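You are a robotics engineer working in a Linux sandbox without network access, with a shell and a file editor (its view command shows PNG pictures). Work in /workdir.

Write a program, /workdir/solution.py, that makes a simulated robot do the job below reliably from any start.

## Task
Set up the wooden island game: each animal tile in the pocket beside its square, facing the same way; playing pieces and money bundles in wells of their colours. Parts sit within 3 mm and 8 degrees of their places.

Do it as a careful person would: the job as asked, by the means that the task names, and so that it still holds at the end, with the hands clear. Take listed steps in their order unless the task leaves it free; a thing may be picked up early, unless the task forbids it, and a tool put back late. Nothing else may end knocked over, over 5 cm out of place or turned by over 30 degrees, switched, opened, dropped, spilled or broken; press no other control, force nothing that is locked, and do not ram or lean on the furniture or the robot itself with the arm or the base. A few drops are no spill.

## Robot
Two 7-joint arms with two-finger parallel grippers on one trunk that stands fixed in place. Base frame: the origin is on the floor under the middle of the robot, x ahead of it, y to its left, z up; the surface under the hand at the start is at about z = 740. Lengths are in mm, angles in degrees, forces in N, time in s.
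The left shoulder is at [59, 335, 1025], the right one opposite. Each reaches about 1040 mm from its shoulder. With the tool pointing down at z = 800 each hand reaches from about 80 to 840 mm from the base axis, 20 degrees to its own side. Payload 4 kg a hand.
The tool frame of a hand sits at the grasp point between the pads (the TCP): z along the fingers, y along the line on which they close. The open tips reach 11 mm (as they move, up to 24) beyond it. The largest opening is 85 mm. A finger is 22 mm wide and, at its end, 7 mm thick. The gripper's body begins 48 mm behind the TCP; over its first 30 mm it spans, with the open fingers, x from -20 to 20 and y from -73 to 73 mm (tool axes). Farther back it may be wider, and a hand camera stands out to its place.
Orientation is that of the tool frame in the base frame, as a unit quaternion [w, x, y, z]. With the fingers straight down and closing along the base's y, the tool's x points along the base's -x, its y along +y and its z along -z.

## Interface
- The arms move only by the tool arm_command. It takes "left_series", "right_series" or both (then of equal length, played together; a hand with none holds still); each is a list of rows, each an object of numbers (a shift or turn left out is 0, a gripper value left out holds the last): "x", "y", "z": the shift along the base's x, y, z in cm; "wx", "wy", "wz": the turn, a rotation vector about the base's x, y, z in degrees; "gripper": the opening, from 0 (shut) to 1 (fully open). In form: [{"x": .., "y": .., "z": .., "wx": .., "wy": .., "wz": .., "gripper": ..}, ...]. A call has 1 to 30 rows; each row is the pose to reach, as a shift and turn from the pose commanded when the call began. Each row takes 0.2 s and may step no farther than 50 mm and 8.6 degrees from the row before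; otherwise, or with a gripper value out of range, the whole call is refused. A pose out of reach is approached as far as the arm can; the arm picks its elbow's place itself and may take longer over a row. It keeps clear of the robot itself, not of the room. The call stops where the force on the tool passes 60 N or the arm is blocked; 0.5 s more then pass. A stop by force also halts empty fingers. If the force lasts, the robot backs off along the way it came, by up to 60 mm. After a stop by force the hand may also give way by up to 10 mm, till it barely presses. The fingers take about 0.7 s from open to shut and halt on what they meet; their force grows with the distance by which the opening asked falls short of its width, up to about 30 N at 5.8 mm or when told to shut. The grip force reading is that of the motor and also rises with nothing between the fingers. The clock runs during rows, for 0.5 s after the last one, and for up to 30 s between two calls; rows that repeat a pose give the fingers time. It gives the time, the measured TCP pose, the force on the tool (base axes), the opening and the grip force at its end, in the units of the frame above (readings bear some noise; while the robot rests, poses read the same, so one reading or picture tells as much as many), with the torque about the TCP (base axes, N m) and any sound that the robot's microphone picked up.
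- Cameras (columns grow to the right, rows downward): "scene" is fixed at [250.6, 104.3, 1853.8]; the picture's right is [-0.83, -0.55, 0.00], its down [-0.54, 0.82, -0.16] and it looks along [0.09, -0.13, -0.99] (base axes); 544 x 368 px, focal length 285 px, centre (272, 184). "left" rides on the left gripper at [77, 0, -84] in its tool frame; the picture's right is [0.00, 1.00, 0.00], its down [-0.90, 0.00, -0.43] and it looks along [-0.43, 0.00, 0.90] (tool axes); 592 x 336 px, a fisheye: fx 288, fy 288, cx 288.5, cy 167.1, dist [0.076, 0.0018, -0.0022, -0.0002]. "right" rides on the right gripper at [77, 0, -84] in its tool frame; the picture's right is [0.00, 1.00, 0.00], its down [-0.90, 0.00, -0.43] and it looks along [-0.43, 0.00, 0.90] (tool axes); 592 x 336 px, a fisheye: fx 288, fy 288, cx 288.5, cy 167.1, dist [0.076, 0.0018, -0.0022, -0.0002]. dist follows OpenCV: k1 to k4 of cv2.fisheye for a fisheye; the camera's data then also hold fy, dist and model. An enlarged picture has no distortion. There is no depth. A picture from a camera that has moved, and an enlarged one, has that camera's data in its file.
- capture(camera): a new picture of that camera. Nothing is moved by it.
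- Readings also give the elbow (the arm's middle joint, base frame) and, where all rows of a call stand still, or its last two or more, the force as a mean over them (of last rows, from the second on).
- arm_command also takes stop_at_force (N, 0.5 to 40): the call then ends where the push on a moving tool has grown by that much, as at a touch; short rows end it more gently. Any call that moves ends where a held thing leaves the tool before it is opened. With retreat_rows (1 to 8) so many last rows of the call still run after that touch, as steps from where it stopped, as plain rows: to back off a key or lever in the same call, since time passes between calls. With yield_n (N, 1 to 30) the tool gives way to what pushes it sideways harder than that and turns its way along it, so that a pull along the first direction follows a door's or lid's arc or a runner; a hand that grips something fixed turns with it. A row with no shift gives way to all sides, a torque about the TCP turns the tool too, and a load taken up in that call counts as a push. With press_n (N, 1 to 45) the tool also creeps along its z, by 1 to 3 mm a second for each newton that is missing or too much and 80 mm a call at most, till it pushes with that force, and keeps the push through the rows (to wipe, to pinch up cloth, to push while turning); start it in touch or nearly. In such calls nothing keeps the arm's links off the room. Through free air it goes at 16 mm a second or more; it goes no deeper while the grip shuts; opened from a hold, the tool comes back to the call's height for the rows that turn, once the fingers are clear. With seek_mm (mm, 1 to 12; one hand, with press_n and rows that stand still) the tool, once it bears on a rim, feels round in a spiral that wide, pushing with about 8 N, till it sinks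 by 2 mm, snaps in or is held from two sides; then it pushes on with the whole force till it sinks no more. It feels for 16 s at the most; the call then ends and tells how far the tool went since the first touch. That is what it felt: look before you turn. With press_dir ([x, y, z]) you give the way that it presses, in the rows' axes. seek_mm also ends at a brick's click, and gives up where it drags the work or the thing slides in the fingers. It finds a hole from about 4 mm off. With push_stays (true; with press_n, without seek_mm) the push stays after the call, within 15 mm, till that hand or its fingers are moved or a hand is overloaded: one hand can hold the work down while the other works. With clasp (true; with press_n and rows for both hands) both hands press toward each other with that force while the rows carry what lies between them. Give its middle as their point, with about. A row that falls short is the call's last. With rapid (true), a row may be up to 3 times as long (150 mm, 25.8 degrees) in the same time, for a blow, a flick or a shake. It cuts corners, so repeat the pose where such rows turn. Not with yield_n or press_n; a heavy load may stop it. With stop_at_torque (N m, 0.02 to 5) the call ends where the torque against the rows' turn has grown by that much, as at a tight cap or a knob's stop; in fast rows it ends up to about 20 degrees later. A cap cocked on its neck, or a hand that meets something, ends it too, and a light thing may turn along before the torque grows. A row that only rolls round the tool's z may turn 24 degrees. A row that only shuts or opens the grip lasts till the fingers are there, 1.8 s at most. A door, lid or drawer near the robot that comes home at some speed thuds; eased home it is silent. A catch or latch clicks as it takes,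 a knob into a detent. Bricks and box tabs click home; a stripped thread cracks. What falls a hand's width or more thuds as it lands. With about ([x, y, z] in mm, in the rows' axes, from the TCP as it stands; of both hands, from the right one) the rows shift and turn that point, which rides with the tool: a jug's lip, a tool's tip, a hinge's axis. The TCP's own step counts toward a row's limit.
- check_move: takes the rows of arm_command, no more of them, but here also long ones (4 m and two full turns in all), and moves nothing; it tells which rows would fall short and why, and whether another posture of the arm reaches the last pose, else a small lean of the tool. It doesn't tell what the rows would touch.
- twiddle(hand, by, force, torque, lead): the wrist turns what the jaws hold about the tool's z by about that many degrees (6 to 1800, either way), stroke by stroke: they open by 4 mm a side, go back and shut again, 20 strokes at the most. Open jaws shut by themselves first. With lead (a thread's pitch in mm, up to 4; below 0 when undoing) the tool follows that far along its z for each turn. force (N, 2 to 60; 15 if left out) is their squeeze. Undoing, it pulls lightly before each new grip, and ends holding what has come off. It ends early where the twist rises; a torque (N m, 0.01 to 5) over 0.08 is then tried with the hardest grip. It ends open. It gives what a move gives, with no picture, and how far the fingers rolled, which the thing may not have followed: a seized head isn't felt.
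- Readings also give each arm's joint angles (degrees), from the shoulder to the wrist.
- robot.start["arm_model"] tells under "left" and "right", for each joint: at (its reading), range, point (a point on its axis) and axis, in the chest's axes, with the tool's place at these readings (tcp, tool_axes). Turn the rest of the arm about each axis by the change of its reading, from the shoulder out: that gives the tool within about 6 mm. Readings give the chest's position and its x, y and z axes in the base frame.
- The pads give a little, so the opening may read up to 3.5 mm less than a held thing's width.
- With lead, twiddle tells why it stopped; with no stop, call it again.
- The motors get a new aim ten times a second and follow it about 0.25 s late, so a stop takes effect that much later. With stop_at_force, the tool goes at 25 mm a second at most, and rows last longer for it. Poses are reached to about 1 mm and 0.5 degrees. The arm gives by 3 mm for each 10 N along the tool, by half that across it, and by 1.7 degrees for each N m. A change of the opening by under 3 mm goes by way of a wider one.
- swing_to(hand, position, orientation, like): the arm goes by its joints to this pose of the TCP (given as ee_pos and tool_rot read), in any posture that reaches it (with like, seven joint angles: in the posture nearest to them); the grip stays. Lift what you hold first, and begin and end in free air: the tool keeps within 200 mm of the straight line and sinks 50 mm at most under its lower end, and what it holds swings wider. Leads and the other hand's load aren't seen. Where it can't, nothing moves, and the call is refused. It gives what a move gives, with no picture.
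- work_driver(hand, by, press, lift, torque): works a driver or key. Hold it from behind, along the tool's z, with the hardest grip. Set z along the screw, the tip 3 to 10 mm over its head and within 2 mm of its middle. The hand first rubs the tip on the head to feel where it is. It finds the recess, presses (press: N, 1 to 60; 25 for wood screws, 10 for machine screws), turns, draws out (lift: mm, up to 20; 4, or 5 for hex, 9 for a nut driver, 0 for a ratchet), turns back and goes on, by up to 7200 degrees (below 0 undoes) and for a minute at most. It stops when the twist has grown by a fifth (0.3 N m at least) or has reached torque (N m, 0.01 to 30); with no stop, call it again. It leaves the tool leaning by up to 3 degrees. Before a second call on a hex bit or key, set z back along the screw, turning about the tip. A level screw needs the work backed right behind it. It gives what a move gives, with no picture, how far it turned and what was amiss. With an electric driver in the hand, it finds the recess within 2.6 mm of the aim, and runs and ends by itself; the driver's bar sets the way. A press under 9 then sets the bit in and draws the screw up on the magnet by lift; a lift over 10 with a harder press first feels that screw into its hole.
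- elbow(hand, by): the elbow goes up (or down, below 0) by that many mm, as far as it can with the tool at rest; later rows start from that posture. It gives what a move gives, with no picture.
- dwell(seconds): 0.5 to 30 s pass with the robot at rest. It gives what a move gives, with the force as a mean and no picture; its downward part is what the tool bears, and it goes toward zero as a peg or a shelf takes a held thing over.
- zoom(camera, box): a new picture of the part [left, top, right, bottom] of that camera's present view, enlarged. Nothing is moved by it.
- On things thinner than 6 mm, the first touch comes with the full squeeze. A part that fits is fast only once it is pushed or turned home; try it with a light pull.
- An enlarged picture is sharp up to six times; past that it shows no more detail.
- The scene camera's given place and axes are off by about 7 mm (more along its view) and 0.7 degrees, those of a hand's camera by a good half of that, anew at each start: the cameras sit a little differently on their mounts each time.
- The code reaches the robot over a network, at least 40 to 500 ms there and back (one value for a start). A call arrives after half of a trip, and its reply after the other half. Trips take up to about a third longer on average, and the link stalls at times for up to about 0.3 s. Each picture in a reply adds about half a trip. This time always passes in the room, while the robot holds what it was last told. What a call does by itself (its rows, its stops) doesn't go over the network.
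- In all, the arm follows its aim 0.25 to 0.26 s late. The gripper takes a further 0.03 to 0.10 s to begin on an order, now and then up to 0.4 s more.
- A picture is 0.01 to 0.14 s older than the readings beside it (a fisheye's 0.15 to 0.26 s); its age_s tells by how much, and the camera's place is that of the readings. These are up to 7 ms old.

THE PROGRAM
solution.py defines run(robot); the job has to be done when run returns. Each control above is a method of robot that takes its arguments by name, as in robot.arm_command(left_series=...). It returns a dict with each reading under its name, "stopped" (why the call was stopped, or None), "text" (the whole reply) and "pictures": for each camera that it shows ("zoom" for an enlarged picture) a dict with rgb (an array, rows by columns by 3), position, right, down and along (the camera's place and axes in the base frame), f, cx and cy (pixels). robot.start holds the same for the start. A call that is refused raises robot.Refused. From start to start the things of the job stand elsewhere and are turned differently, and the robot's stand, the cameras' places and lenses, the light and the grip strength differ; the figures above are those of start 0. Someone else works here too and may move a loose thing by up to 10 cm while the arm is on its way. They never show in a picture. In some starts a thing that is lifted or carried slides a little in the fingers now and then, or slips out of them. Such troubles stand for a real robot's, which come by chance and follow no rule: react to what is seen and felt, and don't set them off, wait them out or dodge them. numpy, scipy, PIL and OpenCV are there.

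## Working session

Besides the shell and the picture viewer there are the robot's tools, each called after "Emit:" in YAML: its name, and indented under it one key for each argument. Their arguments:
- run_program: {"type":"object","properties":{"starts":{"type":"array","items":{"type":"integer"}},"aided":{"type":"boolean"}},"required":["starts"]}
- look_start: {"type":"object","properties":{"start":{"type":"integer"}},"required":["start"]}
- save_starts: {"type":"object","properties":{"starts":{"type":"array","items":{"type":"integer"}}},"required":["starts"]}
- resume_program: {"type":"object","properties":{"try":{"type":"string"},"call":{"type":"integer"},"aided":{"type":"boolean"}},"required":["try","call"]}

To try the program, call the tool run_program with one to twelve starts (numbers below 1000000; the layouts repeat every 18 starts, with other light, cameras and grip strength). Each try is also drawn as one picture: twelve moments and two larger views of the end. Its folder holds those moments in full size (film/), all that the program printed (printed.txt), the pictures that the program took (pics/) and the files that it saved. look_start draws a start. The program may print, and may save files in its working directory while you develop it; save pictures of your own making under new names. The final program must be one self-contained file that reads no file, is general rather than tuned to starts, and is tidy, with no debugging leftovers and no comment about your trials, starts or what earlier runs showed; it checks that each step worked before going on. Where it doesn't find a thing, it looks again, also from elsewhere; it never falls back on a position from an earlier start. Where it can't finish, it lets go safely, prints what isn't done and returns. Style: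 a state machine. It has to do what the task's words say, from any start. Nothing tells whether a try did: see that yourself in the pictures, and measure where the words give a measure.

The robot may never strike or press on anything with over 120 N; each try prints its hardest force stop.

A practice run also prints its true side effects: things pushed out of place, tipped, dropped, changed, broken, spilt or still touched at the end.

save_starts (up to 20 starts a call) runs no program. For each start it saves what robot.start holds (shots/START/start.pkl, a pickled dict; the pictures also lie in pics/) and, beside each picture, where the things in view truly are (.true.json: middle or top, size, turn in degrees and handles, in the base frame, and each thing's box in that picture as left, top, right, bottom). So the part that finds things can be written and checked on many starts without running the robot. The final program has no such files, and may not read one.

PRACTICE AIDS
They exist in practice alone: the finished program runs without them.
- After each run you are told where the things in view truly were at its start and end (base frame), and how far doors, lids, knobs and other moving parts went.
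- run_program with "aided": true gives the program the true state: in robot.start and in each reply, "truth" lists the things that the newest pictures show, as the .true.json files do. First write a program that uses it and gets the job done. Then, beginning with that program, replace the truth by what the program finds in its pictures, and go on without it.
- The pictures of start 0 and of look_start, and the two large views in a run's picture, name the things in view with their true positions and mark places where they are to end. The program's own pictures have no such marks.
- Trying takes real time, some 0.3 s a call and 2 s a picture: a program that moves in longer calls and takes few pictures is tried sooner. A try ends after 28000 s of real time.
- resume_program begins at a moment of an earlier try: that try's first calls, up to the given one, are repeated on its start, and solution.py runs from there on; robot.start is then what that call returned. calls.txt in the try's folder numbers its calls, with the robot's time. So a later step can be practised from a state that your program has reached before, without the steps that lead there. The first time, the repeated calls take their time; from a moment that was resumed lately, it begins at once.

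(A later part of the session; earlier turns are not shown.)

```bash
cd /workdir; cat src/e_plan.py
```

```text
# ---------------------------------------------------------------------------------- the table

class Relief:
    """A height map of the table top, in cells of 1 mm."""
    ORIGIN, SHAPE = np.array([-200, -900]), (1400, 1800)

    def __init__(self, heights):
        self.heights = heights

    def cells(self, points):
        cells = np.int32(np.round(np.asarray(points)[..., :2] - self.ORIGIN))
        return np.clip(cells, 0, np.array(self.SHAPE) - 1)

    def add(self, points, top=None):
        """Enter the outline of these points, as high as the highest of them or as top."""
        cells = self.cells(points)
        low, high = cells.min(0), cells.max(0) + 1
        mask = cv2.fillConvexPoly(np.zeros(high - low, np.uint8), cv2.convexHull((cells - low)[:, ::-1]), 1) > 0
        window = self.heights[low[0]:high[0], low[1]:high[1]]
        window[mask] = np.maximum(window[mask], points[:, 2].max()) if top is None else top

    def under(self, points):
        cells = self.cells(points)
        return self.heights[cells[..., 0], cells[..., 1]]

    def widened(self, by):
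        return Relief(cv2.dilate(self.heights, cv2.getStructuringElement(cv2.MORPH_ELLIPSE, (2 * by + 1,) * 2)))

    def clearance(self, pose, points):
        points = apply(pose, points)
        return float((points[:, 2] - self.under(points)).min())


def slab(pose, size, margin=0.0):
    """The corners of a box that has this pose at the middle of its top."""
    half = np.array(size[:2]) / 2 + margin
    return apply(pose, box_corners((*-half, -size[2]), (*half, 0.0)))


class Table:
    """What is known about the board, the trays, the bins and the parts."""

    def __init__(self, board, views):
        self.board, self.level = board, board[2, 3] - BOARD[2]
        self.emblems = read_squares(views, board)
        self.print = np.exp(mosaic(views, board, BOARD[:2], 1.0)[0]) - 6
        self.parts, self.trays, self.bins = {}, [], []
        self.ground = self.map_ground()
        for found, size, outline, dark in ((self.trays, TRAY, np.subtract(TRAY, 8), True), (self.bins, BIN, BIN, False)):
            inside = box_surface(*slab(shift(), size, -25)[[0, -1]], 20.0)
            for score, pose in find_outlines(views, shift(540, 0, self.level + size[2]), (860, 1500), outline, dark):
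                if score > (0.6 if dark else 0.75) and self.ground.under(apply(pose, inside)).max() < self.level + 1:
                    found.append(pose)
                    self.ground = self.map_ground()

    def map_ground(self):
        ground = Relief(np.full(Relief.SHAPE, self.level, np.float32))
        ground.add(slab(self.board, BOARD))
        for pose in self.trays:
            ground.add(slab(pose, TRAY))
        for pose in self.bins:
            ground.add(slab(pose, BIN, 3))
            ground.add(slab(raised(pose, HEAP), BIN, -25))
        return ground

    def seat(self, name):
        return self.board @ seat_on_board(name)

    def floors(self, point, reach):
        """The levels that a part can rest on within reach of a point."""
        levels = self.ground.under(point[:2] + np.vstack([[0, 0], reach * ring(12)]))
        return sorted({float(level) for level in levels if level < self.level + BIN[2] / 2})

    def relief(self, but=None):
        """The height map with all known parts but one."""
        relief = Relief(self.ground.heights.copy())
        for name, pose in self.parts.items():
            if name != but and kind_of(name) == "piece":
                for solid in solids_of(name, pose):
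                    relief.add(solid)
            elif name != but:
                for cell in itertools.product((-1, 0, 1), repeat=2):
                    relief.add(apply(pose, corners_of(name) * [1 / 3, 1 / 3, 1] + size_of(name) / 3 * [*cell, 0]))
        return relief

    def solids(self, but=None, margin=1.0):
        return [solid for name, pose in self.parts.items() if name != but for solid in solids_of(name, pose, margin)]

    def explained(self, view, name, others):
        """The mask of what may have this part's colour and is known to be something else."""
        plane = np.array([[1, 0, (1 - BOARD[0]) / 2], [0, 1, (1 - BOARD[1]) / 2], [0, 0, 0], [0, 0, 1]])[:, [1, 0, 2]]
        camera = np.array([[view.f, 0, view.centre[0], 0], [0, view.f, view.centre[1], 0], [0, 0, 1, 0]])
        printed = cv2.dilate(np.uint8(has_paint(self.print, name, 0.2)), np.ones((5, 5)))
        mask = cv2.warpPerspective(printed, camera @ inverse(view.pose) @ self.board @ plane, view.clear.shape[::-1])
        for pose in self.bins:
            view.paint(mask, slab(pose, BIN, 2), 1)
        for other, pose in others.items():
            if other != name and kind_of(other) != "piece":
                view.paint(mask, apply(pose, corners_of(other, 1.0)), 1)
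        return mask > 0

    def find(self, view, names=PLACES):
        """The fits of those parts that this view shows, wherever they are."""
        found = find_tiles(view, self.emblems, self.board, self.level + 19)
        for name in sorted((name for name in names if kind_of(name) != "tile"), key=kind_of):
            explained = self.explained(view, name, {other: fit.pose for other, fit in found.items()})
            if kind_of(name) == "bundle":
                fit = find_bundle(view, name, explained, self.level + 22)
            else:
                fit = find_piece(view, name, explained, self.floors, self.level + 20)
            if fit:
                found[name] = fit
        return found

    def track(self, view, name, guess, floor=0.0):
        """The fit of a part that is thought to be near a pose, or None."""
        if kind_of(name) == "tile":
            fit = fit_tile(view, guess, self.emblems[name], (9, 9, 9, 15, 15, 15))
            return fit if fit and label_seen(view, fit.pose) @ self.emblems[name] > 0.6 else None
        if kind_of(name) == "bundle":
            return fit_bundle(view, name, [guess], (2.5, 2.5, 2.5, 4, 4, 4))
        guesses = [guess @ twist([x, y, 0, *lean, 0]) for x in (-2, 0, 2) for y in (-2, 0, 2)
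                   for lean in np.vstack([[0, 0], 11 * ring(8)])]
        return fit_piece(view, name, guesses, self.explained(view, name, {}), (3, 3, 3, 8, 8, 0), floor)

    def seated(self, view, name):
        """Whether this view shows the part lying flat in its recess."""
        seat = self.seat(name)
        fit = fit_board(view.without(self.solids(name) + solids_of(name, seat, 3.0)), self.board)
        seat = fit.pose @ seat_on_board(name) if fit else seat
        if kind_of(name) == "piece":
            fit = fit_piece(view, name, [seat], self.explained(view, name, {}), (3, 3, 0.05, 0.05, 0.05, 0),
                            self.board[2, 3] + 1)
        else:
            fit = self.track(view, name, seat)
        if not fit:
            return False
        error = untwist(inverse(seat) @ fit.pose)
        return bool(np.hypot(*error[:2]) < 1.7 and abs(error[2]) < 1.4 and np.abs(error[3:]).max() < 2.5)


# ---------------------------------------------------------------------------------- planning

@dataclass
class Grip:
    """The tool's pose in a part's frame, the part's width between the pads, and a cost."""
    tool: np.ndarray
    width: float
    cost: float


@dataclass
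class Move:
    """One part's way from where it lies to a goal: its seat, or a spot to be gripped anew."""
    arm: Arm
    grip: Grip
    gap: float
    cost: float
    goal: np.ndarray = None
    final: bool = True


def grip_at(name, heading, pitch, corner, low, cost):
    """The grip whose lowest fingertip corner is at corner along the heading, low over the part's base."""
    size = size_of(name)
    width = size[0 if heading % 180 else 1]
    tool = (turn(z=heading) @ shift(corner, 0, low - size[2] / 2) @ hand_pose(0, pitch)
            @ shift(11 if pitch >= 0 else -11, 0, -tip_reach(width - 1)))
    return Grip(tool, width, cost)


def is_lying(name, pose):
    return kind_of(name) == "piece" and abs(pose[2, 2]) < 0.7


def grips_on(name, pose):
    """The ways to hold a part that has this pose."""
    if is_lying(name, pose):
        return [grip_at(name, bearing(-pose[2, :2]), 65, -1.8, 1.5, 0.0)]
    piece, grips = kind_of(name) == "piece", []
    for heading, (pitch, corner, cost) in itertools.product(
            range(0, 360, 30 if piece else 90),
            ((0, -11, 0), (15, -7, 0.8), (-15, 7, 1.6), (30, -3, 2.2), (-30, 3, 4.0), (45, 0, 5.0))):
        room = 0.0 if piece else size_of(name)[1 if heading % 180 else 0] / 2 - 11
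        for slide, low in itertools.product({0.0, -room, room}, (4.3,) if piece else (4.5, 7.5)):
            grips.append(grip_at(name, heading, pitch, corner + slide, low, cost + abs(slide) / 9 + 2.5 * (low > 5)))
    return grips


def approach_of(tool):
    """The most upward way along which the open fingers clear what lies between them."""
    return unit(UP - tool[2, 1] * tool[:3, 1])


class Planner:
    """Chooses the arm, the grip and, if need be, a spot on the way for one part."""

    def __init__(self, table, arms, name, doubts):
        self.table, self.arms, self.name, self.doubts = table, arms, name, doubts
        self.relief = table.relief(but=name)
        self.tight, self.roomy = self.relief.widened(1), self.relief.widened(5)

    def room_cost(self, tool, width, gap):
        """The cost of the hand's nearness to things at this pose and on the way in."""
        points = hand_points(round(gap))
        way_in = [shift(*back * approach_of(tool)) @ tool for back in (0, 12, 30)]
        if (self.tight.clearance(tool, hand_points(round(width))) < 0.1
                or min(self.tight.clearance(pose, points) for pose in way_in) < 0.1):
            return np.inf
        return 1.5 * (self.roomy.clearance(tool, points) < 0.1)

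    def picks(self, pose, limit=np.inf):
        """The possible ways to take the part from a pose, the cheapest first."""
        moves = []
        for grip in grips_on(self.name, pose):
            if grip.cost > limit:
                continue
            tool = pose @ grip.tool
            gaps = [min(grip.width + 2 * margin, FULL_GAP) for margin in (6.5, 3.5)]
            cost, gap = min((self.room_cost(tool, grip.width, gap) + 0.7 * rank, gap) for rank, gap in enumerate(gaps))
            for arm in self.arms if cost < np.inf else ():
                doubt = sum(weight for other, failed, weight in self.doubts
                            if other is arm and angle_between(failed[:3, 0], tool[:3, 0]) < 10)
                reach = flat_distance(arm.shoulder, tool[:3, 3]) / 500
                moves.append(Move(arm, grip, gap, grip.cost + cost + doubt + reach + arm.posture(tool)[1]))
        return sorted((move for move in moves if move.cost < np.inf), key=lambda move: move.cost)

    def put(self, pick, pose, goal):
        """The pick completed to a move that ends at the goal, or None."""
        start, options = pose @ pick.grip.tool, []
        for yaw in range(0, 360, 30) if kind_of(self.name) == "piece" else (0,):
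            end = goal @ turn(z=yaw) @ pick.grip.tool
            cost = self.room_cost(end, pick.grip.width, pick.grip.width + 2 * LET_GO)
            if cost < np.inf:
                cost += pick.arm.posture(end)[1] + abs(wrap(heading_of(end) - heading_of(start))) / 300
                options.append((cost, yaw, end))
        for cost, yaw, end in sorted(option for option in options if option[0] < np.inf):
            if pick.arm.spin(raised(start, 40), raised(end, 40)) is not None:
                return replace(pick, cost=pick.cost + cost, goal=goal @ turn(z=yaw))
        return None

    def direct(self, pose, limit=np.inf):
        """The cheapest move from a pose into the seat, or None."""
        best = None
        for pick in () if is_lying(self.name, pose) else self.picks(pose, limit):
            if pick.cost > (best.cost if best else limit):
                break
            move = self.put(pick, pose, self.table.seat(self.name))
            if move and move.cost < (best.cost if best else limit):
                best = move
        return best

    def spots(self):
        """Free, level places between the board, trays and bins; the middle ones first."""
        table = self.table
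        rim = [slab(table.board, BOARD)] + [slab(pose, TRAY) for pose in table.trays] + [slab(pose, BIN) for pose in table.bins]
        outline = cv2.convexHull(np.float32(np.vstack(rim)[:, :2]))
        around = np.vstack([radius * ring(24) for radius in np.arange(4, size_of(self.name)[0] / 2 + 26, 7)])
        spots = []
        for spot in itertools.product(range(260, 800, 25), range(-500, 501, 25)):
            heights = self.relief.under(spot + around)
            if np.ptp(heights) < 1 and heights[0] < table.level + TRAY[2] + 1 and cv2.pointPolygonTest(outline, spot, True) > 30:
                spots.append(shift(*spot, heights[0] + size_of(self.name)[2] / 2))
        spots.sort(key=lambda spot: flat_distance(spot[:3, 3], (420, 0)))
        return [spot for index, spot in enumerate(spots)
                if all(flat_distance(spot[:3, 3], other[:3, 3]) > 30 for other in spots[:index])][:40]

    def relay(self, pose, limit):
        """The cheapest move to a spot from which the part can go into its seat, or None."""
        picks, options = self.picks(pose), []
        yaws = (0,) if kind_of(self.name) == "piece" else range(0, 360, 90)
        for spot, yaw in itertools.product(self.spots(), yaws):
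            goal = spot @ turn(z=yaw)
            first = next(filter(None, (self.put(pick, pose, goal) for pick in picks[:8] if pick.cost < limit)), None)
            second = first and self.direct(goal, min(limit - first.cost, 7.0))
            if second:
                limit = first.cost + second.cost
                options.append(replace(first, cost=limit, final=False))
                if len(options) > 2 or limit < picks[0].cost + 2.5:
                    break
        return options[-1] if options else None

    def plan(self):
        pose = self.table.parts[self.name]
        move = self.direct(pose)
        if move and move.cost < 7:
            return move
        return self.relay(pose, move.cost - 3 if move else np.inf) or move
```

```bash
cd /workdir; cat src/f_job.py
```

```text
# ---------------------------------------------------------------------------------- the job

class GiveUp(Exception):
    """The job cannot go on."""


class Job:
    """The state machine: each state does one step, checks it and returns the next state."""
    TRIES = 7

    def __init__(self, robot):
        self.robot = robot
        self.arms = [Arm(robot, "right"), Arm(robot, "left")]
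        self.arm = self.table = self.name = self.move = self.held = None
        self.views, self.parked, self.done = [], set(), set()
        self.tries = dict.fromkeys(PLACES, 0)
        self.doubts = {name: [] for name in PLACES}
        self.searches = self.reviews = 0

    def run(self):
        state = self.survey
        try:
            while state:
                state = state()
        except (GiveUp, self.robot.Refused) as trouble:
            print("Stopped:", trouble)
        self.finish()

    # Getting about

    @property
    def level(self):
        return self.table.level if self.table else TABLE_GUESS

    def rise(self, arm):
        return arm.aim[2, 3] > self.level + 150 or arm.move(arm.above(arm.aim, self.level + 160))

    def park(self, arm):
        if arm not in self.parked and self.rise(arm):
            side = -arm.mirror[1]
            if any(arm.swing(shift(x, 520 * side, self.level + 280) @ hand_pose(30 * side)) for x in (350, 420)):
                self.parked.add(arm)
        return arm in self.parked

    def way_to(self, arm, end, margin):
        """Rows up, across and down to a pose, no higher than is needed; None if out of reach."""
        start, points = arm.aim, hand_points(round(arm.gap))
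        spin = arm.spin(raised(start, 30), raised(end, 30))
        if spin is None:
            return None
        if self.held is not None:
            points = np.vstack([points, apply(self.held, box_surface(*corners_of(self.name)[[0, -1]], 8.0))])
        relief = self.table.relief(but=self.name if self.held is not None else None).widened(10)
        z = margin + max(pose[2, 3] - relief.clearance(pose, points) for pose in [start] + steps(start, end, 12, spin))
        up, over = arm.above(start, z), arm.above(end, z)
        return steps(start, up, 25) + [up] + steps(up, over, 45, spin) + [over] + steps(over, end, 20) + [end]

    def go(self, arm, pose):
        """Bring an empty hand to a pose, with the other one out of the way; tells whether it got there."""
        if not all(self.park(other) for other in self.arms if other is not arm):
            return False
        self.arm = arm
        self.parked.discard(arm)
        joints, strain = arm.posture(pose)
        if strain == np.inf:
            return False
        if self.table and np.abs(joints - arm.joints).max() < 30:
            way = self.way_to(arm, pose, 12)
            if way and arm.follow(way, FULL_GAP):
                return True
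        high = arm.above(pose, self.level + 160)
        return (self.rise(arm) and arm.swing(high)
                and (np.allclose(high, pose) and arm.gap > 80 or arm.move(pose, FULL_GAP, rest=1)))

    def look_at(self, arm, point, distance, headings=(0,), pitches=(25, 12, 40, 0), radius=None):
        """A view of a point from the first of the viewpoints that the arm gets to, or None."""
        for pose in arm.viewpoints(point, distance, headings, pitches)[:3]:
            if self.go(arm, pose):
                return arm.look(point if radius else None, radius)
        return None

    def nearest_arm(self, point):
        return min(self.arms, key=lambda arm: flat_distance(arm.shoulder, point) - 120 * (arm is self.arm))

    def take_in(self, view, names=PLACES):
        """Note where this view shows parts; gives their fits."""
        found = {name: fit for name, fit in self.table.find(view, names).items() if name not in self.done}
        self.table.parts.update({name: fit.pose for name, fit in found.items()})
        return found

    # The states

    def survey(self):
        """Photograph the whole table from above."""
        for arm in self.arms:
            side = -arm.mirror[1]
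            for x, y in ((330, 450), (650, 450), (650, 150), (330, 150)):
                view = self.look_at(arm, (x, y * side, self.level), 410, pitches=(25, 12, 40) if x > 400 else (12, 0))
                if view:
                    self.views.append((arm, view))
        return self.calibrate

    def calibrate(self):
        """Find the board, and on its print the cameras' places and colour casts."""
        views = [view for _, view in self.views]
        score, board = spot_board(views, shift(500, 0, self.level + BOARD[2]), (1000, 1300), range(-180, 180, 4))
        if score < 0.15:
            self.searches += 1
            if self.searches > 2:
                raise GiveUp("the board was not found")
            return self.survey
        boards = []
        for arm in self.arms[::-1]:
            side, sightings = -arm.mirror[1], []
            for heading, pitch, distance in ((-95, 10, 250), (-20, 42, 270), (50, 8, 230), (0, 20, 300), (-60, 30, 300)):
                view = self.look_at(arm, board[:3, 3] + [0, 40 * side, 0], distance,
                                    [(heading + more) * side for more in (0, -15, 15)], (pitch, pitch + 8), 260)
                fit = view and fit_board(view, spot_board([view], board, (640, 640), (-3, 0, 3))[1], loose=True)
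                if fit:
                    sightings.append((view, fit))
                    self.views.append((arm, view))
                if len(sightings) >= 3:
                    arm.mount, found, error = calibrate(sightings)
                    if error < 0.6:
                        break
            else:
                raise GiveUp(f"the {arm.side} camera could not be calibrated on the board")
            arm.white = white_of(sightings, found)
            boards.append(found)
        for arm, view in self.views:
            view.correct(arm.mount, arm.white)
        self.table = Table(between(*boards, 0.5), [view for _, view in self.views])
        return self.take_stock

    def take_stock(self):
        """Find the parts in the pictures taken so far."""
        best = {}
        for _, view in self.views:
            for name, fit in self.table.find(view).items():
                merit = fit.support * fit.seen * view.scale_at(fit.pose[:3, 3]) ** 0.2
                if merit > best.get(name, 0.0):
                    best[name], self.table.parts[name] = merit, fit.pose
        self.views.clear()
        return self.choose

    def choose(self):
        """Take the next part: tiles, then pieces, then bundles, the nearest first."""
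        waiting = [name for name in PLACES if name not in self.done and self.tries[name] < self.TRIES]
        if not waiting:
            return self.review
        rank = lambda name: (list(SIZE).index(kind_of(name)) + max(self.tries[name] - 3, 0), name in self.table.parts,
                             flat_distance(self.table.parts.get(name, shift())[:3, 3], self.arm.pose[:3, 3]))
        self.name = min(waiting, key=rank)
        self.tries[self.name] += 1
        return self.approach if self.name in self.table.parts else self.search

    def search(self):
        """Look over the table for a part that is missing, from new viewpoints each time."""
        self.searches += 1
        last = self.arm.pose[:3, 3]
        offset = 60 * ring(5)[2 * self.searches % 5]
        points = [np.r_[np.add((x, y), offset), self.level] for x in (330, 530, 740) for y in (-450, -225, 0, 225, 450)]
        for point in sorted(points, key=lambda point: flat_distance(point, last)):
            headings = np.roll([0, 50, -50], self.searches)
            view = self.look_at(self.nearest_arm(point), point, 330, headings)
            if view and self.name in self.take_in(view):
                return self.approach
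        self.tries[self.name] += 1
        return self.choose

    def approach(self):
        """Hover over the part, look closely, and settle on the move."""
        for _ in range(4):
            pose = self.table.parts[self.name]
            move = Planner(self.table, self.arms, self.name, self.doubts[self.name]).plan()
            if not move:
                self.tries[self.name] = max(self.tries[self.name], 4)
                return self.find_again
            tool = pose @ move.grip.tool
            hover = raised(tool, 55)
            hover = move.arm.above(hover, hover[2, 3] + 14 - self.table.relief().widened(8).clearance(hover, hand_points(85)))
            if not self.go(move.arm, hover):
                self.doubts[self.name].append((move.arm, tool, 10.0))
                continue
            view = move.arm.look(pose[:3, 3], 95)
            if self.in_seat(view):
                return self.choose
            if self.name not in self.take_in(view):
                fit = self.table.track(view, self.name, pose)
                if not fit:
                    return self.find_again
                self.table.parts[self.name] = fit.pose
            self.move = Planner(self.table, [move.arm], self.name, self.doubts[self.name]).plan()
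            if self.move:
                tool = self.table.parts[self.name] @ self.move.grip.tool
                if flat_distance(tool[:3, 3], hover[:3, 3]) < 45 and angle_between(tool[:3, 0], hover[:3, 0]) < 35:
                    return self.grip
        return self.choose

    def in_seat(self, view):
        """Whether the view shows the part in its seat; if so, it is done."""
        seat = self.table.seat(self.name)
        if flat_distance(self.table.parts[self.name][:3, 3], seat[:3, 3]) < 15 and self.table.seated(view, self.name):
            self.table.parts[self.name] = seat
            self.done.add(self.name)
        return self.name in self.done

    def find_again(self):
        """Look around the place where the part was last known."""
        last = self.table.parts.pop(self.name)
        point = np.r_[last[:2, 3], self.level + 15]
        for distance, headings in ((240, (0, 40, -40)), (300, (70, -70, 110, -110))):
            view = self.look_at(self.nearest_arm(point), point, distance, headings, radius=0.65 * distance)
            if view and self.name in self.take_in(view):
                return self.choose
        return self.search

    def grip(self):
        """Go down around the part, close on it and check its width."""
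        arm, move, pose = self.move.arm, self.move, self.table.parts[self.name]
        tool = pose @ move.grip.tool
        ready, hover = shift(*(size_of(self.name)[2] + 6) * approach_of(tool)) @ tool, arm.aim
        if arm.move(ready, move.gap, 20, rest=3) and arm.move(arm.allowing(tool), length=4, rest=1, stop_at_force=4):
            if abs(arm.pose[2, 3] - tool[2, 3]) > 1.0:
                arm.move(arm.allowing(tool), rest=1, stop_at_force=4)
            arm.set_gap(move.grip.width - 9)
            if self.holding():
                self.held = inverse(arm.pose) @ pose
                self.held[1, 3] = 0.0
                return self.carry
            arm.set_gap(move.gap)
        self.doubts[self.name].append((arm, tool, 1.5))
        arm.follow(steps(arm.aim, ready) + steps(ready, hover))
        return self.choose

    def holding(self):
        return -4.5 < self.arm.gap - self.move.grip.width < 2.5

    def carry(self):
        """Bring the part to just over its goal."""
        arm = self.arm
        end = raised(self.move.goal @ inverse(self.held), 20)
        way = self.way_to(arm, end, 14)
        if way and arm.can_follow(way):
            arm.follow(way)
        elif self.rise(arm) and arm.swing(arm.above(end, self.level + 160)):
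            arm.move(end, length=25, rest=1)
        self.table.parts[self.name] = arm.pose @ self.held
        if not self.holding():
            return self.recover
        return self.align

    def align(self):
        """Measure the part in the fingers against the board, and set it just over its goal."""
        arm, table = self.arm, self.table
        view = arm.look((arm.pose @ self.held)[:3, 3], 85)
        if not self.holding():
            return self.recover
        fit = table.track(view, self.name, arm.pose @ self.held)
        if fit:
            self.held = inverse(arm.pose) @ fit.pose
        pose, goal = arm.pose @ self.held, self.move.goal
        if self.move.final:
            board = fit_board(view.without(table.solids(self.name) + solids_of(self.name, pose, 2.0)), table.board)
            goal = (board.pose if board else table.board) @ seat_on_board(self.name)
        if kind_of(self.name) == "piece":
            goal = goal @ turn(z=untwist(inverse(goal) @ pose)[5])
        self.move.goal = goal
        return self.insert if self.move.final else self.set_down

    def insert(self):
        """Lower the part into its recess; where it meets the rim, feel for the way in."""
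        arm = self.arm
        end = self.move.goal @ inverse(self.held)
        arm.swing(raised(end, RECESS + 2.5), keep_posture=True)
        arm.move(raised(end, -1), length=1.0, stop_at_force=3)
        if arm.pose[2, 3] - end[2, 3] > RECESS - 1.8:
            arm.follow([arm.aim] * 2, press_n=8, press_dir=[0, 0, -1], seek_mm=3)
        return self.release

    def set_down(self):
        """Lower the part until it rests on the spot."""
        arm = self.arm
        end = self.move.goal @ inverse(self.held)
        if arm.move(raised(end, 8), rest=1):
            arm.move(arm.allowing(raised(end, -4)), length=1.0, stop_at_force=2.5)
        self.tries[self.name] -= 1
        return self.release

    def release(self):
        """Let go, draw back and see how the part lies."""
        arm = self.arm
        self.table.parts[self.name], self.held = arm.pose @ self.held, None
        arm.set_gap(self.move.grip.width + 2 * LET_GO)
        clear = raised(arm.aim, size_of(self.name)[2] + 8)
        arm.move(clear, length=10)
        if self.move.final:
            arm.move(raised(clear, 18), FULL_GAP, 6)
            self.in_seat(arm.look(self.table.seat(self.name)[:3, 3], 80))
        return self.choose

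    def recover(self):
        """The part has left the fingers: open them and look where it went."""
        self.held = None
        self.arm.move(raised(self.arm.aim, 30))
        self.arm.set_gap(FULL_GAP)
        return self.find_again

    def review(self):
        """Look at all the parts in their seats once more."""
        return None

    def finish(self):
        """Let go of what is held, take the hands clear and tell what is left undone."""
        for arm in self.arms:
            self.park(arm)
        for name in PLACES:
            if name not in self.done:
                print(f"Not done: the {name} is not in its place.")


def run(robot):
    Job(robot).run()
```

```bash
cd /workdir; wc runs/009_start0/printed.txt; grep -v -E "found |   view " runs/009_start0/printed.txt | cut -c1-190 | sed -n 60,260p
```

```text
  2152  33429 185607 runs/009_start0/printed.txt
 317.4    swing True left [558.35 165.67 960.6 ] off [ 0.05 -0.57 -0.4 ]
 330.2    swing True left [768.35 213.79 960.6 ] off [ 0.15  0.21 -0.5 ]
 337.8    swing True left [358.35 213.79 960.6 ] off [ 0.05 -0.29 -0.2 ]
 350.4    swing True left [558.35 -59.33 960.6 ] off [-0.25  0.53 -0.1 ]
 362.8    swing True left [768.35 -11.21 960.6 ] off [-0.05  0.21 -0.3 ]
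 371.8    swing True left [358.35 -11.21 960.6 ] off [0.05 0.11 0.7 ]
 379.9    swing True left [ 350.    520.   1019.29] off [ 0.    0.8  -0.29]
 384.2    swing True right [ 558.35 -284.33  960.6 ] off [-0.25  0.23 -0.3 ]
 392.6    swing True right [ 768.35 -284.33  960.6 ] off [ 0.15  0.43 -0.2 ]
 400.2    swing True right [ 358.35 -284.33  960.6 ] off [ 0.15 -0.17  0.4 ]
 406.4    swing True right [ 558.35 -509.33  960.6 ] off [ 0.35 -0.17 -0.1 ]
 418.8    swing True right [ 768.35 -461.21  960.6 ] off [-0.35 -0.29  0.3 ]
 430.4    swing True right [ 358.35 -509.33  960.6 ] off [-0.55 -0.07  0.5 ]
 431.4 APPROACH black hen tile try 1 #146 real 555
 431.4    plan ('right', 'head 180 pitch 0', array([ 0.  , -0.  , 20.69]), 'w', 40.0, 'gap', 53.0, 'cost 1.2', 'final') 0.5s
 442.8    swing True right [ 349.09 -429.56  899.29] off [-0.59 -0.74  0.41]
 444.0    rows 3 True  off [-0.49 -0.64 -3.9 ] gap 85.4 F [-0.1 -0.6 -0.1]
 445.1    plan ('right', 'head 180 pitch 0', array([ 0.  , -0.  , 20.69]), 'w', 40.0, 'gap', 53.0, 'cost 1.3', 'final') 0.7s
 445.1 GRIP black hen tile try 1 #150 real 571
 448.8    rows 5 True  off [ 0.    1.27 -3.37] gap 53.4 F [ 0.2 -0.7  0.7]
 450.4    rows 5 True {'stop_at_force': 4} off [ 0.78 -0.57 -0.24] gap 53.4 F [ 0.2 -0.5  0.2]
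 451.4    rows 2 True {'stop_at_force': 4} off [-0.23 -0.21 -1.2 ] gap 53.4 F [-0.2 -0.2 -0.5]
 453.2    rows 1 True  off [-0.13 -0.21 -1.  ] gap 39.7 F [-0.5  0.5 -0.8]
 453.2 CARRY black hen tile try 1 #154 real 578
 459.3    rows 26 True  off [-2.98  0.43  1.49] gap 39.7 F [-1.1 -0.4  0.1]
 459.3 ALIGN black hen tile try 1 #156 real 586
 460.3    track black hen tile ('(460.3 204.4 779.0 yaw -89.4 tilt 0.4)', array([ 0.69,  0.11, -0.43,  0.38, -0.36,  0.41]), '1.00 0.68', 'err [ 0.35  0.42 -1.05]')
 460.3    boardfit (array([ 0.59, -0.02, -0.04, -0.  ,  0.  ,  0.1 ]), '0.75', 114)
 460.3 INSERT black hen tile try 1 #158 real 589
 461.4    swing True right [463.46 204.61 784.59] off [-0.56  0.09 -0.19]
 463.8    stop #160 arm_command stopped in row 8 (right hand): the force on the tool changed by as much as was asked; the commanded pose now lies on the row's line, as far along as the tool 
 463.8    rows 8 False {'stop_at_force': 3} off [0.04 0.39 1.71] gap 39.7 F [ 0.7 -0.5  0.6]
 463.8 RELEASE black hen tile try 1 #160 real 593
 464.8    rows 1 True  off [0. 0. 0.] gap 46.0 F [-0.6 -0.2 -0.2]
 466.0    rows 3 True  off [ 1.5 -0.6 -0.6] gap 46.0 F [ 0.3 -0.3  0. ]
 467.4    rows 4 True  off [ 1.2 -0.5  0.1] gap 84.6 F [0.6 0.2 0.2]
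 468.4    boardfit (array([ 0.2 , -0.25, -0.03, -0.  , -0.01,  0.05]), '0.78', 231)
 468.4    track black hen tile ('(463.3 205.1 758.2 yaw -90.0 tilt 0.0)', array([-0.53,  0.1 ,  0.49,  0.02,  0.01, -0.01]), '1.00 1.00', 'err [0.33 0.05 0.24]')
 468.4    SEATED black hen tile err [ 0.19 -0.23 -0.21]
 468.4 APPROACH beige crab tile try 1 #165 real 599
 468.4    plan ('left', 'head 90 pitch 0', array([-0.  ,  0.  , 18.34]), 'w', 54.0, 'gap', 67.0, 'cost 1.5', 'final') 0.7s
 470.5    rows 2 True  off [-1.4  -1.7  -1.19] gap 84.6 F [ 0.6 -0.4 -1.7]
 475.7    swing True right [ 350.   -520.   1019.29] off [-0.2   0.2   0.51]
 481.8    swing True left [475.39 292.46 899.29] off [ 0.51 -0.06  0.01]
 483.0    rows 3 True  off [-0.99 -1.46  0.66] gap 85.3 F [ 0.3  0.6 -0.3]
 484.0    plan ('left', 'head 90 pitch 0', array([-0.  ,  0.  , 18.34]), 'w', 54.0, 'gap', 67.0, 'cost 1.5', 'final') 0.5s
 484.0 GRIP beige crab tile try 1 #171 real 616
 488.0    rows 5 True  off [ 1.35 -0.75 -1.16] gap 67.3 F [-0.3 -0.6  0.5]
 489.8    rows 6 True {'stop_at_force': 4} off [ 0.03  0.01 -0.51] gap 67.3 F [-0.1 -0.2 -0.2]
 490.8    rows 1 True  off [ 0.03  0.01 -0.51] gap 45.1 F [ 0.6 -0.6  0.5]
 491.9    rows 1 True  off [ 0.03  0.01 -0.51] gap 67.1 F [-0.1 -0.2 -0.2]
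 492.9    rows 2 True  off [ 0.51  1.94 -0.54] gap 67.1 F [0.  0.4 0.2]
 492.9 APPROACH beige crab tile try 2 #176 real 624
 492.9    plan ('left', 'head 270 pitch 0', array([ 0.  ,  0.  , 18.34]), 'w', 54.0, 'gap', 67.0, 'cost 1.9', 'final') 0.8s
 494.8    rows 2 True  off [ 0.61 -1.96  1.01] gap 67.1 F [ 0.2 -0.1  0.9]
 504.8    swing True left [475.02 293.25 899.29] off [ 0.08 -0.05  0.21]
 506.0    rows 3 True  off [-1.22  0.95 -1.86] gap 85.2 F [ 0.1  0.9 -0.4]
 507.0    plan ('left', 'head 90 pitch 0', array([-0.  ,  0.  , 18.34]), 'w', 54.0, 'gap', 67.0, 'cost 1.3', 'final') 0.5s
 507.0    plan ('left', 'head 90 pitch 0', array([-0.  ,  0.  , 18.34]), 'w', 54.0, 'gap', 67.0, 'cost 1.3', 'final') 0.5s
 510.1    rows 2 True  off [0.28 1.45 1.41] gap 85.2 F [-0.8  0.2  0.4]
 518.4    swing True left [449.17 370.19 899.29] off [-0.17 -0.19 -0.39]
 519.6    rows 3 True  off [ 0.93  0.41 -3.  ] gap 85.2 F [0.2 0.1 0.2]
 520.6    plan ('left', 'head 90 pitch 0', array([-0.  ,  0.  , 18.34]), 'w', 54.0, 'gap', 67.0, 'cost 1.3', 'final') 0.4s
 520.6 GRIP beige crab tile try 2 #186 real 653
 524.7    rows 5 True  off [-0.17  1.71 -1.42] gap 67.0 F [-0.6 -0.1 -1.2]
 526.5    rows 6 True {'stop_at_force': 4} off [ 0.58  0.82 -0.45] gap 67.0 F [ 0.4 -0.2  0.2]
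 528.2    rows 1 True  off [0.88 0.92 0.05] gap 54.2 F [-0.4  0.5  0.7]
 528.2 CARRY beige crab tile try 2 #189 real 659
 534.4    rows 27 True  off [-0.75  0.21  0.3 ] gap 54.2 F [-0.5 -0.1  0. ]
 534.4 ALIGN beige crab tile try 2 #191 real 665
 535.4    track beige crab tile ('(588.7 31.9 774.5 yaw -179.7 tilt 3.4)', array([-1.21, -3.84, -3.68, -3.35, -0.06,  0.33]), '0.81 0.85', 'err [ 1.68  3.94 -4.49]')
 535.4    boardfit (array([-0.04,  0.82,  0.02, -0.  ,  0.  , -0.16]), '0.63', 176)
 535.4 INSERT beige crab tile try 2 #193 real 668
 536.6    swing True left [586.87  26.21 787.95] off [-0.17  0.39  0.05]
 538.8    rows 8 True {'stop_at_force': 3} off [0.03 0.09 1.35] gap 54.2 F [ 0.1  0.1 -0.2]
 538.8 RELEASE beige crab tile try 2 #195 real 671
 539.8    rows 1 True  off [0.53 0.19 1.15] gap 60.0 F [-0.7  0.4  0.8]
 541.0    rows 3 True  off [-0.57  1.69  1.05] gap 60.0 F [-0.4 -0.8 -0.4]
 542.4    rows 4 True  off [0.83 1.09 0.35] gap 84.6 F [ 0.3 -0.4  0.2]
 543.4    boardfit (array([-0.01,  0.74,  0.12, -0.  ,  0.  , -0.21]), '0.69', 172)
 543.4    track beige crab tile ('(588.0 24.7 760.3 yaw 178.5 tilt 6.3)', array([ 0.19,  3.36,  2.38,  6.32,  0.04, -1.27]), '1.00 1.00', 'err [-0.01 -0.32 -0.72]')
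 543.4    NOT SEATED beige crab tile err [ 0.18  2.76 -3.21]
 543.4 APPROACH beige crab tile try 3 #200 real 677
 543.4    plan ('left', 'head 90 pitch 0', array([-0.  ,  0.  , 18.34]), 'w', 54.0, 'gap', 67.0, 'cost 1.2', 'final') 0.5s
 546.2    rows 6 True  off [0.51 0.66 0.01] gap 84.6 F [ 0.  -0.2 -0.4]
 547.2    boardfit (array([ 0.03,  1.15,  0.02, -0.01,  0.  , -0.18]), '0.73', 239)
 547.2    track beige crab tile ('(588.1 25.0 760.4 yaw 178.5 tilt 6.3)', array([ 0.12,  3.53,  2.57,  6.25,  0.06, -1.3 ]), '1.00 1.00', 'err [ 0.1  -0.02 -0.64]')
 547.2    NOT SEATED beige crab tile err [ 0.18  2.76 -3.21]
 547.2    plan ('left', 'head 180 pitch 0', array([ 0.  , -0.  , 20.69]), 'w', 40.0, 'gap', 53.0, 'cost 1.2', 'final') 0.4s
 547.2    plan ('left', 'head 180 pitch 0', array([ 0.  , -0.  , 20.69]), 'w', 40.0, 'gap', 53.0, 'cost 1.2', 'final') 0.5s
 551.5    rows 2 True  off [-1.09  0.96 -1.09] gap 84.6 F [ 1.2 -0.8  1. ]
 556.1    swing True left [588.11  27.23 899.29] off [0.19 0.07 0.11]
 557.3    rows 3 True  off [ 0.19  0.87 -0.34] gap 84.6 F [-0.1 -0.3  0. ]
 558.3    boardfit (array([-0.09,  0.86,  0.14, -0.01,  0.  , -0.19]), '0.78', 355)
 558.3    track beige crab tile ('(588.0 25.1 760.2 yaw 178.5 tilt 6.3)', array([ 0.14,  3.05,  2.33,  6.26,  0.06, -1.34]), '1.00 1.00', 'err [-0.03  0.15 -0.75]')
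 558.3    NOT SEATED beige crab tile err [ 0.18  2.76 -3.21]
 558.3    plan ('left', 'head 90 pitch 0', array([-0.  ,  0.  , 18.34]), 'w', 54.0, 'gap', 67.0, 'cost 1.2', 'final') 0.3s
 558.3    plan ('left', 'head 90 pitch 0', array([-0.  ,  0.  , 18.34]), 'w', 54.0, 'gap', 67.0, 'cost 1.2', 'final') 0.4s
 562.7    rows 2 True  off [ 0.39 -2.03  2.41] gap 84.6 F [-0.5  0.  -0.7]
 567.9    swing True left [587.98  27.16 899.29] off [-0.08 -0.06  0.11]
 569.1    rows 3 True  off [-0.08  0.54  1.33] gap 84.6 F [ 0.1 -1.2  0.1]
 570.2    boardfit (array([ 0.32,  0.91,  0.13, -0.  ,  0.  , -0.19]), '0.69', 249)
 570.2    track beige crab tile ('(588.3 24.9 760.3 yaw 178.5 tilt 6.4)', array([ 0.21,  3.32,  2.38,  6.35,  0.23, -1.37]), '1.00 1.00', 'err [ 0.3  -0.06 -0.71]')
 570.2    NOT SEATED beige crab tile err [ 0.18  2.76 -3.21]
 570.2    plan ('left', 'head 90 pitch 0', array([-0.  ,  0.  , 18.34]), 'w', 54.0, 'gap', 67.0, 'cost 1.2', 'final') 0.4s
 570.2 GRIP beige crab tile try 3 #213 real 710
 573.9    rows 5 True  off [ 0.94 -0.25 -0.22] gap 66.9 F [-0.5 -0.7  0.6]
 575.7    rows 6 True {'stop_at_force': 4} off [ 1.39  0.8  -0.15] gap 66.9 F [-0.2  0.2  0. ]
 576.7    rows 1 True  off [ 0.89  0.6  -0.25] gap 54.0 F [ 0.3 -1.2  0.1]
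 576.7 CARRY beige crab tile try 3 #216 real 715
 578.6    rows 6 True  off [ 0.42 -0.21  0.4 ] gap 54.0 F [-0.2 -0.3  1.1]
 578.6 ALIGN beige crab tile try 3 #218 real 717
 579.7    track beige crab tile ('(589.8 29.4 775.1 yaw 179.9 tilt 2.5)', array([-1.13, -1.89, -3.09, -2.39, -0.5 ,  0.23]), '0.78 0.84', 'err [ 0.79  3.38 -3.9 ]')
 579.7    boardfit (array([ 0.16,  0.89,  0.11, -0.  ,  0.  , -0.17]), '0.66', 180)
 579.7 INSERT beige crab tile try 3 #220 real 720
 581.0    swing True left [587.15  28.15 785.9 ] off [ 0.35  0.05 -0.  ]
 583.1    rows 8 True {'stop_at_force': 3} off [0.35 0.65 1.2 ] gap 54.0 F [0.9 0.9 2.3]
 583.1 RELEASE beige crab tile try 3 #222 real 724
 584.1    rows 1 True  off [0.05 1.05 0.2 ] gap 59.8 F [ 0.1  0.2 -0.1]
 585.3    rows 3 True  off [ 0.05 -0.15 -0.5 ] gap 59.8 F [0.3 0.6 0.1]
 586.7    rows 4 True  off [ 0.05 -1.55 -0.5 ] gap 85.4 F [-0.2  0.3 -0.7]
 587.7    boardfit (array([ 0.27,  0.8 ,  0.18, -0.01,  0.  , -0.19]), '0.60', 144)
 587.7    track beige crab tile ('(588.0 26.9 760.2 yaw 179.9 tilt 6.1)', array([0.49, 1.22, 2.2 , 6.05, 0.04, 0.06]), '1.00 1.00', 'err [ 0.98 -0.06  0.17]')
 587.7    NOT SEATED beige crab tile err [ 1.18  0.76 -2.21]
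 587.7 APPROACH beige crab tile try 4 #227 real 729
 587.7    plan ('left', 'head 180 pitch 0', array([ 0.  , -0.  , 20.69]), 'w', 40.0, 'gap', 53.0, 'cost 1.2', 'final') 0.5s
 589.6    rows 2 True  off [ 0.35 -1.15  1.31] gap 85.4 F [-0.1  0.2 -1.2]
 594.9    swing True left [588.72  28.93 899.29] off [-0.12  0.17 -0.19]
 596.1    rows 3 True  off [ 1.08 -1.13  1.43] gap 85.4 F [ 0.1 -0.9 -0.4]
 597.2    boardfit (array([ 0.11,  0.59,  0.11, -0.  ,  0.01, -0.17]), '0.80', 344)
 597.2    track beige crab tile ('(587.9 27.0 760.0 yaw 179.9 tilt 6.1)', array([ 0.44,  0.99,  2.15,  6.07, -0.01,  0.06]), '1.00 1.00', 'err [ 0.88 -0.01  0.02]')
 597.2    NOT SEATED beige crab tile err [ 1.18  0.76 -2.21]
 597.2    plan ('left', 'head 90 pitch 0', array([-0.  ,  0.  , 18.34]), 'w', 54.0, 'gap', 67.0, 'cost 1.2', 'final') 0.4s
 597.2    plan ('left', 'head 90 pitch 0', array([-0.  ,  0.  , 18.34]), 'w', 54.0, 'gap', 67.0, 'cost 1.2', 'final') 0.5s
 601.8    rows 2 True  off [ 1.38  0.97 -1.19] gap 85.4 F [-0.8  0.7 -0.7]
 607.2    swing True left [587.88  28.92 899.29] off [ 0.22  0.28 -0.09]
 608.4    rows 3 True  off [0.52 1.78 1.16] gap 85.4 F [ 0.4  0.5 -0.7]
 609.4    boardfit (array([ 0.24,  0.75,  0.03, -0.  ,  0.  , -0.18]), '0.68', 247)
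 609.4    track beige crab tile ('(588.0 26.9 760.0 yaw 179.9 tilt 6.0)', array([0.48, 1.21, 2.2 , 6.01, 0.19, 0.03]), '1.00 1.00', 'err [ 0.96 -0.09  0.01]')
 609.4    NOT SEATED beige crab tile err [ 1.18  0.76 -2.21]
 609.4    plan ('left', 'head 90 pitch 0', array([-0.  ,  0.  , 18.34]), 'w', 54.0, 'gap', 67.0, 'cost 1.2', 'final') 0.5s
 609.4 GRIP beige crab tile try 4 #237 real 754
 613.9    rows 5 True  off [ 0.35  0.57 -0.27] gap 67.1 F [-0.1 -0.8 -0.1]
 615.7    rows 6 True {'stop_at_force': 4} off [ 0.35  0.63 -0.34] gap 67.1 F [ 0.8  0.  -0.2]
 616.7    rows 1 True  off [ 0.35  0.73 -0.14] gap 54.2 F [ 0.5 -0.4 -0.1]
 616.7 CARRY beige crab tile try 4 #240 real 759
 618.7    rows 6 True  off [0.97 0.49 0.53] gap 54.2 F [ 1.4  1.1 -0.5]
 618.7 ALIGN beige crab tile try 4 #242 real 762
 619.8    track beige crab tile ('(589.6 28.0 778.6 yaw 179.8 tilt 0.2)', array([-0.45,  0.14,  0.22, -0.41,  0.1 , -0.12]), '1.00 0.84', 'err [ 0.6   0.05 -0.37]')
 619.8    boardfit (array([-0.02,  0.95,  0.24, -0.  ,  0.  , -0.19]), '0.62', 168)
 619.8 INSERT beige crab tile try 4 #244 real 765
 621.0    swing True left [587.72  28.71 782.78] off [-0.02 -0.01  0.02]
 623.2    stop #246 arm_command stopped in row 8 (left hand): the force on the tool changed by as much as was asked; the commanded pose now lies on the row's line, as far along as the tool g
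 623.2    rows 8 False {'stop_at_force': 3} off [-0.12 -0.61  1.22] gap 54.2 F [1.1 0.  0.5]
 623.2 RELEASE beige crab tile try 4 #246 real 769
 624.2    rows 1 True  off [ 0.   0.  -0.1] gap 60.2 F [ 0.9 -0.3 -0.4]
 625.4    rows 3 True  off [ 0.   0.3 -0.1] gap 60.2 F [ 0.3 -0.3  0.7]
 626.8    rows 4 True  off [-0.7  0.   1.2] gap 85.1 F [ 0.7 -0.9  0.8]
 627.8    boardfit (array([ 0.37,  0.81,  0.16, -0.  ,  0.  , -0.19]), '0.66', 159)
 627.8    track beige crab tile ('(588.2 27.6 758.1 yaw 179.9 tilt 0.1)', array([ 0.32,  0.52,  0.2 ,  0.02, -0.14,  0.08]), '1.00 1.00', 'err [ 0.25 -0.37  0.14]')
 627.8    SEATED beige crab tile err [ 0.18 -0.24 -0.21]
 627.8 APPROACH purple squid tile try 1 #251 real 775
 627.8    plan ('right', 'head 90 pitch 0', array([-0.  ,  0.  , 18.34]), 'w', 54.0, 'gap', 67.0, 'cost 0.9', 'final') 0.6s
 629.9    rows 2 True  off [-2.2   2.5  -1.19] gap 85.1 F [ 1.1  0.9 -0.7]
 634.2    swing True left [ 350.    520.   1019.29] off [-0.6   0.4  -0.09]
 638.5    swing True right [ 474.52 -254.63  899.29] off [0.28 0.23 0.21]
 639.7    rows 3 True  off [ 0.18  3.23 -0.46] gap 84.6 F [-0.7 -0.2 -0.1]
 640.7    plan ('right', 'head 90 pitch 0', array([-0.  ,  0.  , 18.34]), 'w', 54.0, 'gap', 67.0, 'cost 0.9', 'final') 0.5s
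 640.7 GRIP purple squid tile try 1 #257 real 792
 644.3    rows 5 True  off [-1.99  1.09  0.58] gap 66.9 F [ 0.6 -0.2 -0.7]
 646.1    rows 6 True {'stop_at_force': 4} off [-1.13  0.78  0.85] gap 66.9 F [ 0.6  0.2 -0.3]
 647.1    rows 1 True  off [-1.03  0.78  0.95] gap 53.8 F [-0.1  0.2  0.6]
 647.1 CARRY purple squid tile try 1 #260 real 797
 650.9    rows 15 True  off [ 2.84  1.07 -2.6 ] gap 53.8 F [ 0.2 -0.2  0.6]
 650.9 ALIGN purple squid tile try 1 #262 real 802
 652.0    track purple squid tile ('(341.2 136.4 774.4 yaw -0.2 tilt 0.2)', array([ 0.01, -0.27, -0.55, -0.24, -0.1 ,  0.06]), '1.00 0.71', 'err [ 0.16 -0.59 -0.56]')
 652.0    boardfit None
 652.0 INSERT purple squid tile try 1 #264 real 805
 653.1    swing True right [338.19 135.61 783.55] off [-0.19  0.39  0.45]
 655.3    stop #266 arm_command stopped in row 8 (right hand): the force on the tool changed by as much as was asked; the commanded pose now lies on the row's line, as far along as the tool 
 655.3    rows 8 False {'stop_at_force': 3} off [ 0.31 -0.61  0.95] gap 53.8 F [-0.3 -0.2  1.3]
 655.3 RELEASE purple squid tile try 1 #266 real 810
 656.3    rows 1 True  off [ 0.3 -0.5 -0.2] gap 59.9 F [0.3 0.4 0. ]
 657.5    rows 3 True  off [-0.3  0.5 -0.1] gap 59.9 F [ 0.5  0.8 -0.3]
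 658.9    rows 4 True  off [-0.5  0.1  0.3] gap 85.2 F [-0.5  0.1  0.4]
 660.0    boardfit (array([0.06, 0.13, 0.06, 0.01, 0.  , 0.19]), '0.75', 240)
 660.0    track purple squid tile ('(338.3 135.2 757.9 yaw -0.1 tilt 0.2)', array([ 0.45, -0.28,  0.05, -0.23,  0.05, -0.26]), '1.00 1.00', 'err [ 0.32 -0.79 -0.09]')
 660.0    SEATED purple squid tile err [ 0.19 -0.23 -0.21]
 660.0 APPROACH blue whale tile try 1 #271 real 817
 660.0    plan ('right', 'head 0 pitch 0', array([ 0.  ,  0.  , 20.69]), 'w', 40.0, 'gap', 53.0, 'cost 1.4', 'final') 0.5s
 661.8    rows 2 True  off [ 1.8  -1.1   0.71] gap 85.2 F [ 0.1  0.4 -0.4]
 667.5    swing True right [314.9  293.87 899.29] off [-0.3  -0.17  0.21]
 668.6    rows 3 True  off [ 2.3   0.83 -0.56] gap 85.2 F [ 0.   0.1 -0.5]
 669.7    track blue whale tile ('(315.5 292.6 755.2 yaw -2.0 tilt 0.3)', array([ 0.67, -1.09, -1.94,  0.72, -0.13,  0.33]), '1.00 1.00', 'err [ 0.49 -0.42  0.23]')
 669.7    plan ('right', 'head 0 pitch 0', array([ 0.  ,  0.  , 20.69]), 'w', 40.0, 'gap', 53.0, 'cost 1.4', 'final') 0.4s
 669.7 GRIP blue whale tile try 1 #276 real 830
 673.2    rows 5 True  off [1.24 0.3  1.78] gap 53.5 F [ 0.7 -0.2  0.3]
 675.2    rows 7 True {'stop_at_force': 4} off [-0.53  0.32 -0.35] gap 53.5 F [0.1 0.2 0.3]
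 676.2    rows 2 True {'stop_at_force': 4} off [0.5  0.43 0.13] gap 53.5 F [-0.3  0.3 -0.4]
 677.8    rows 1 True  off [ 0.5   0.43 -0.07] gap 40.1 F [-0.5  0.2 -1.1]
 677.8 CARRY blue whale tile try 1 #280 real 837
```

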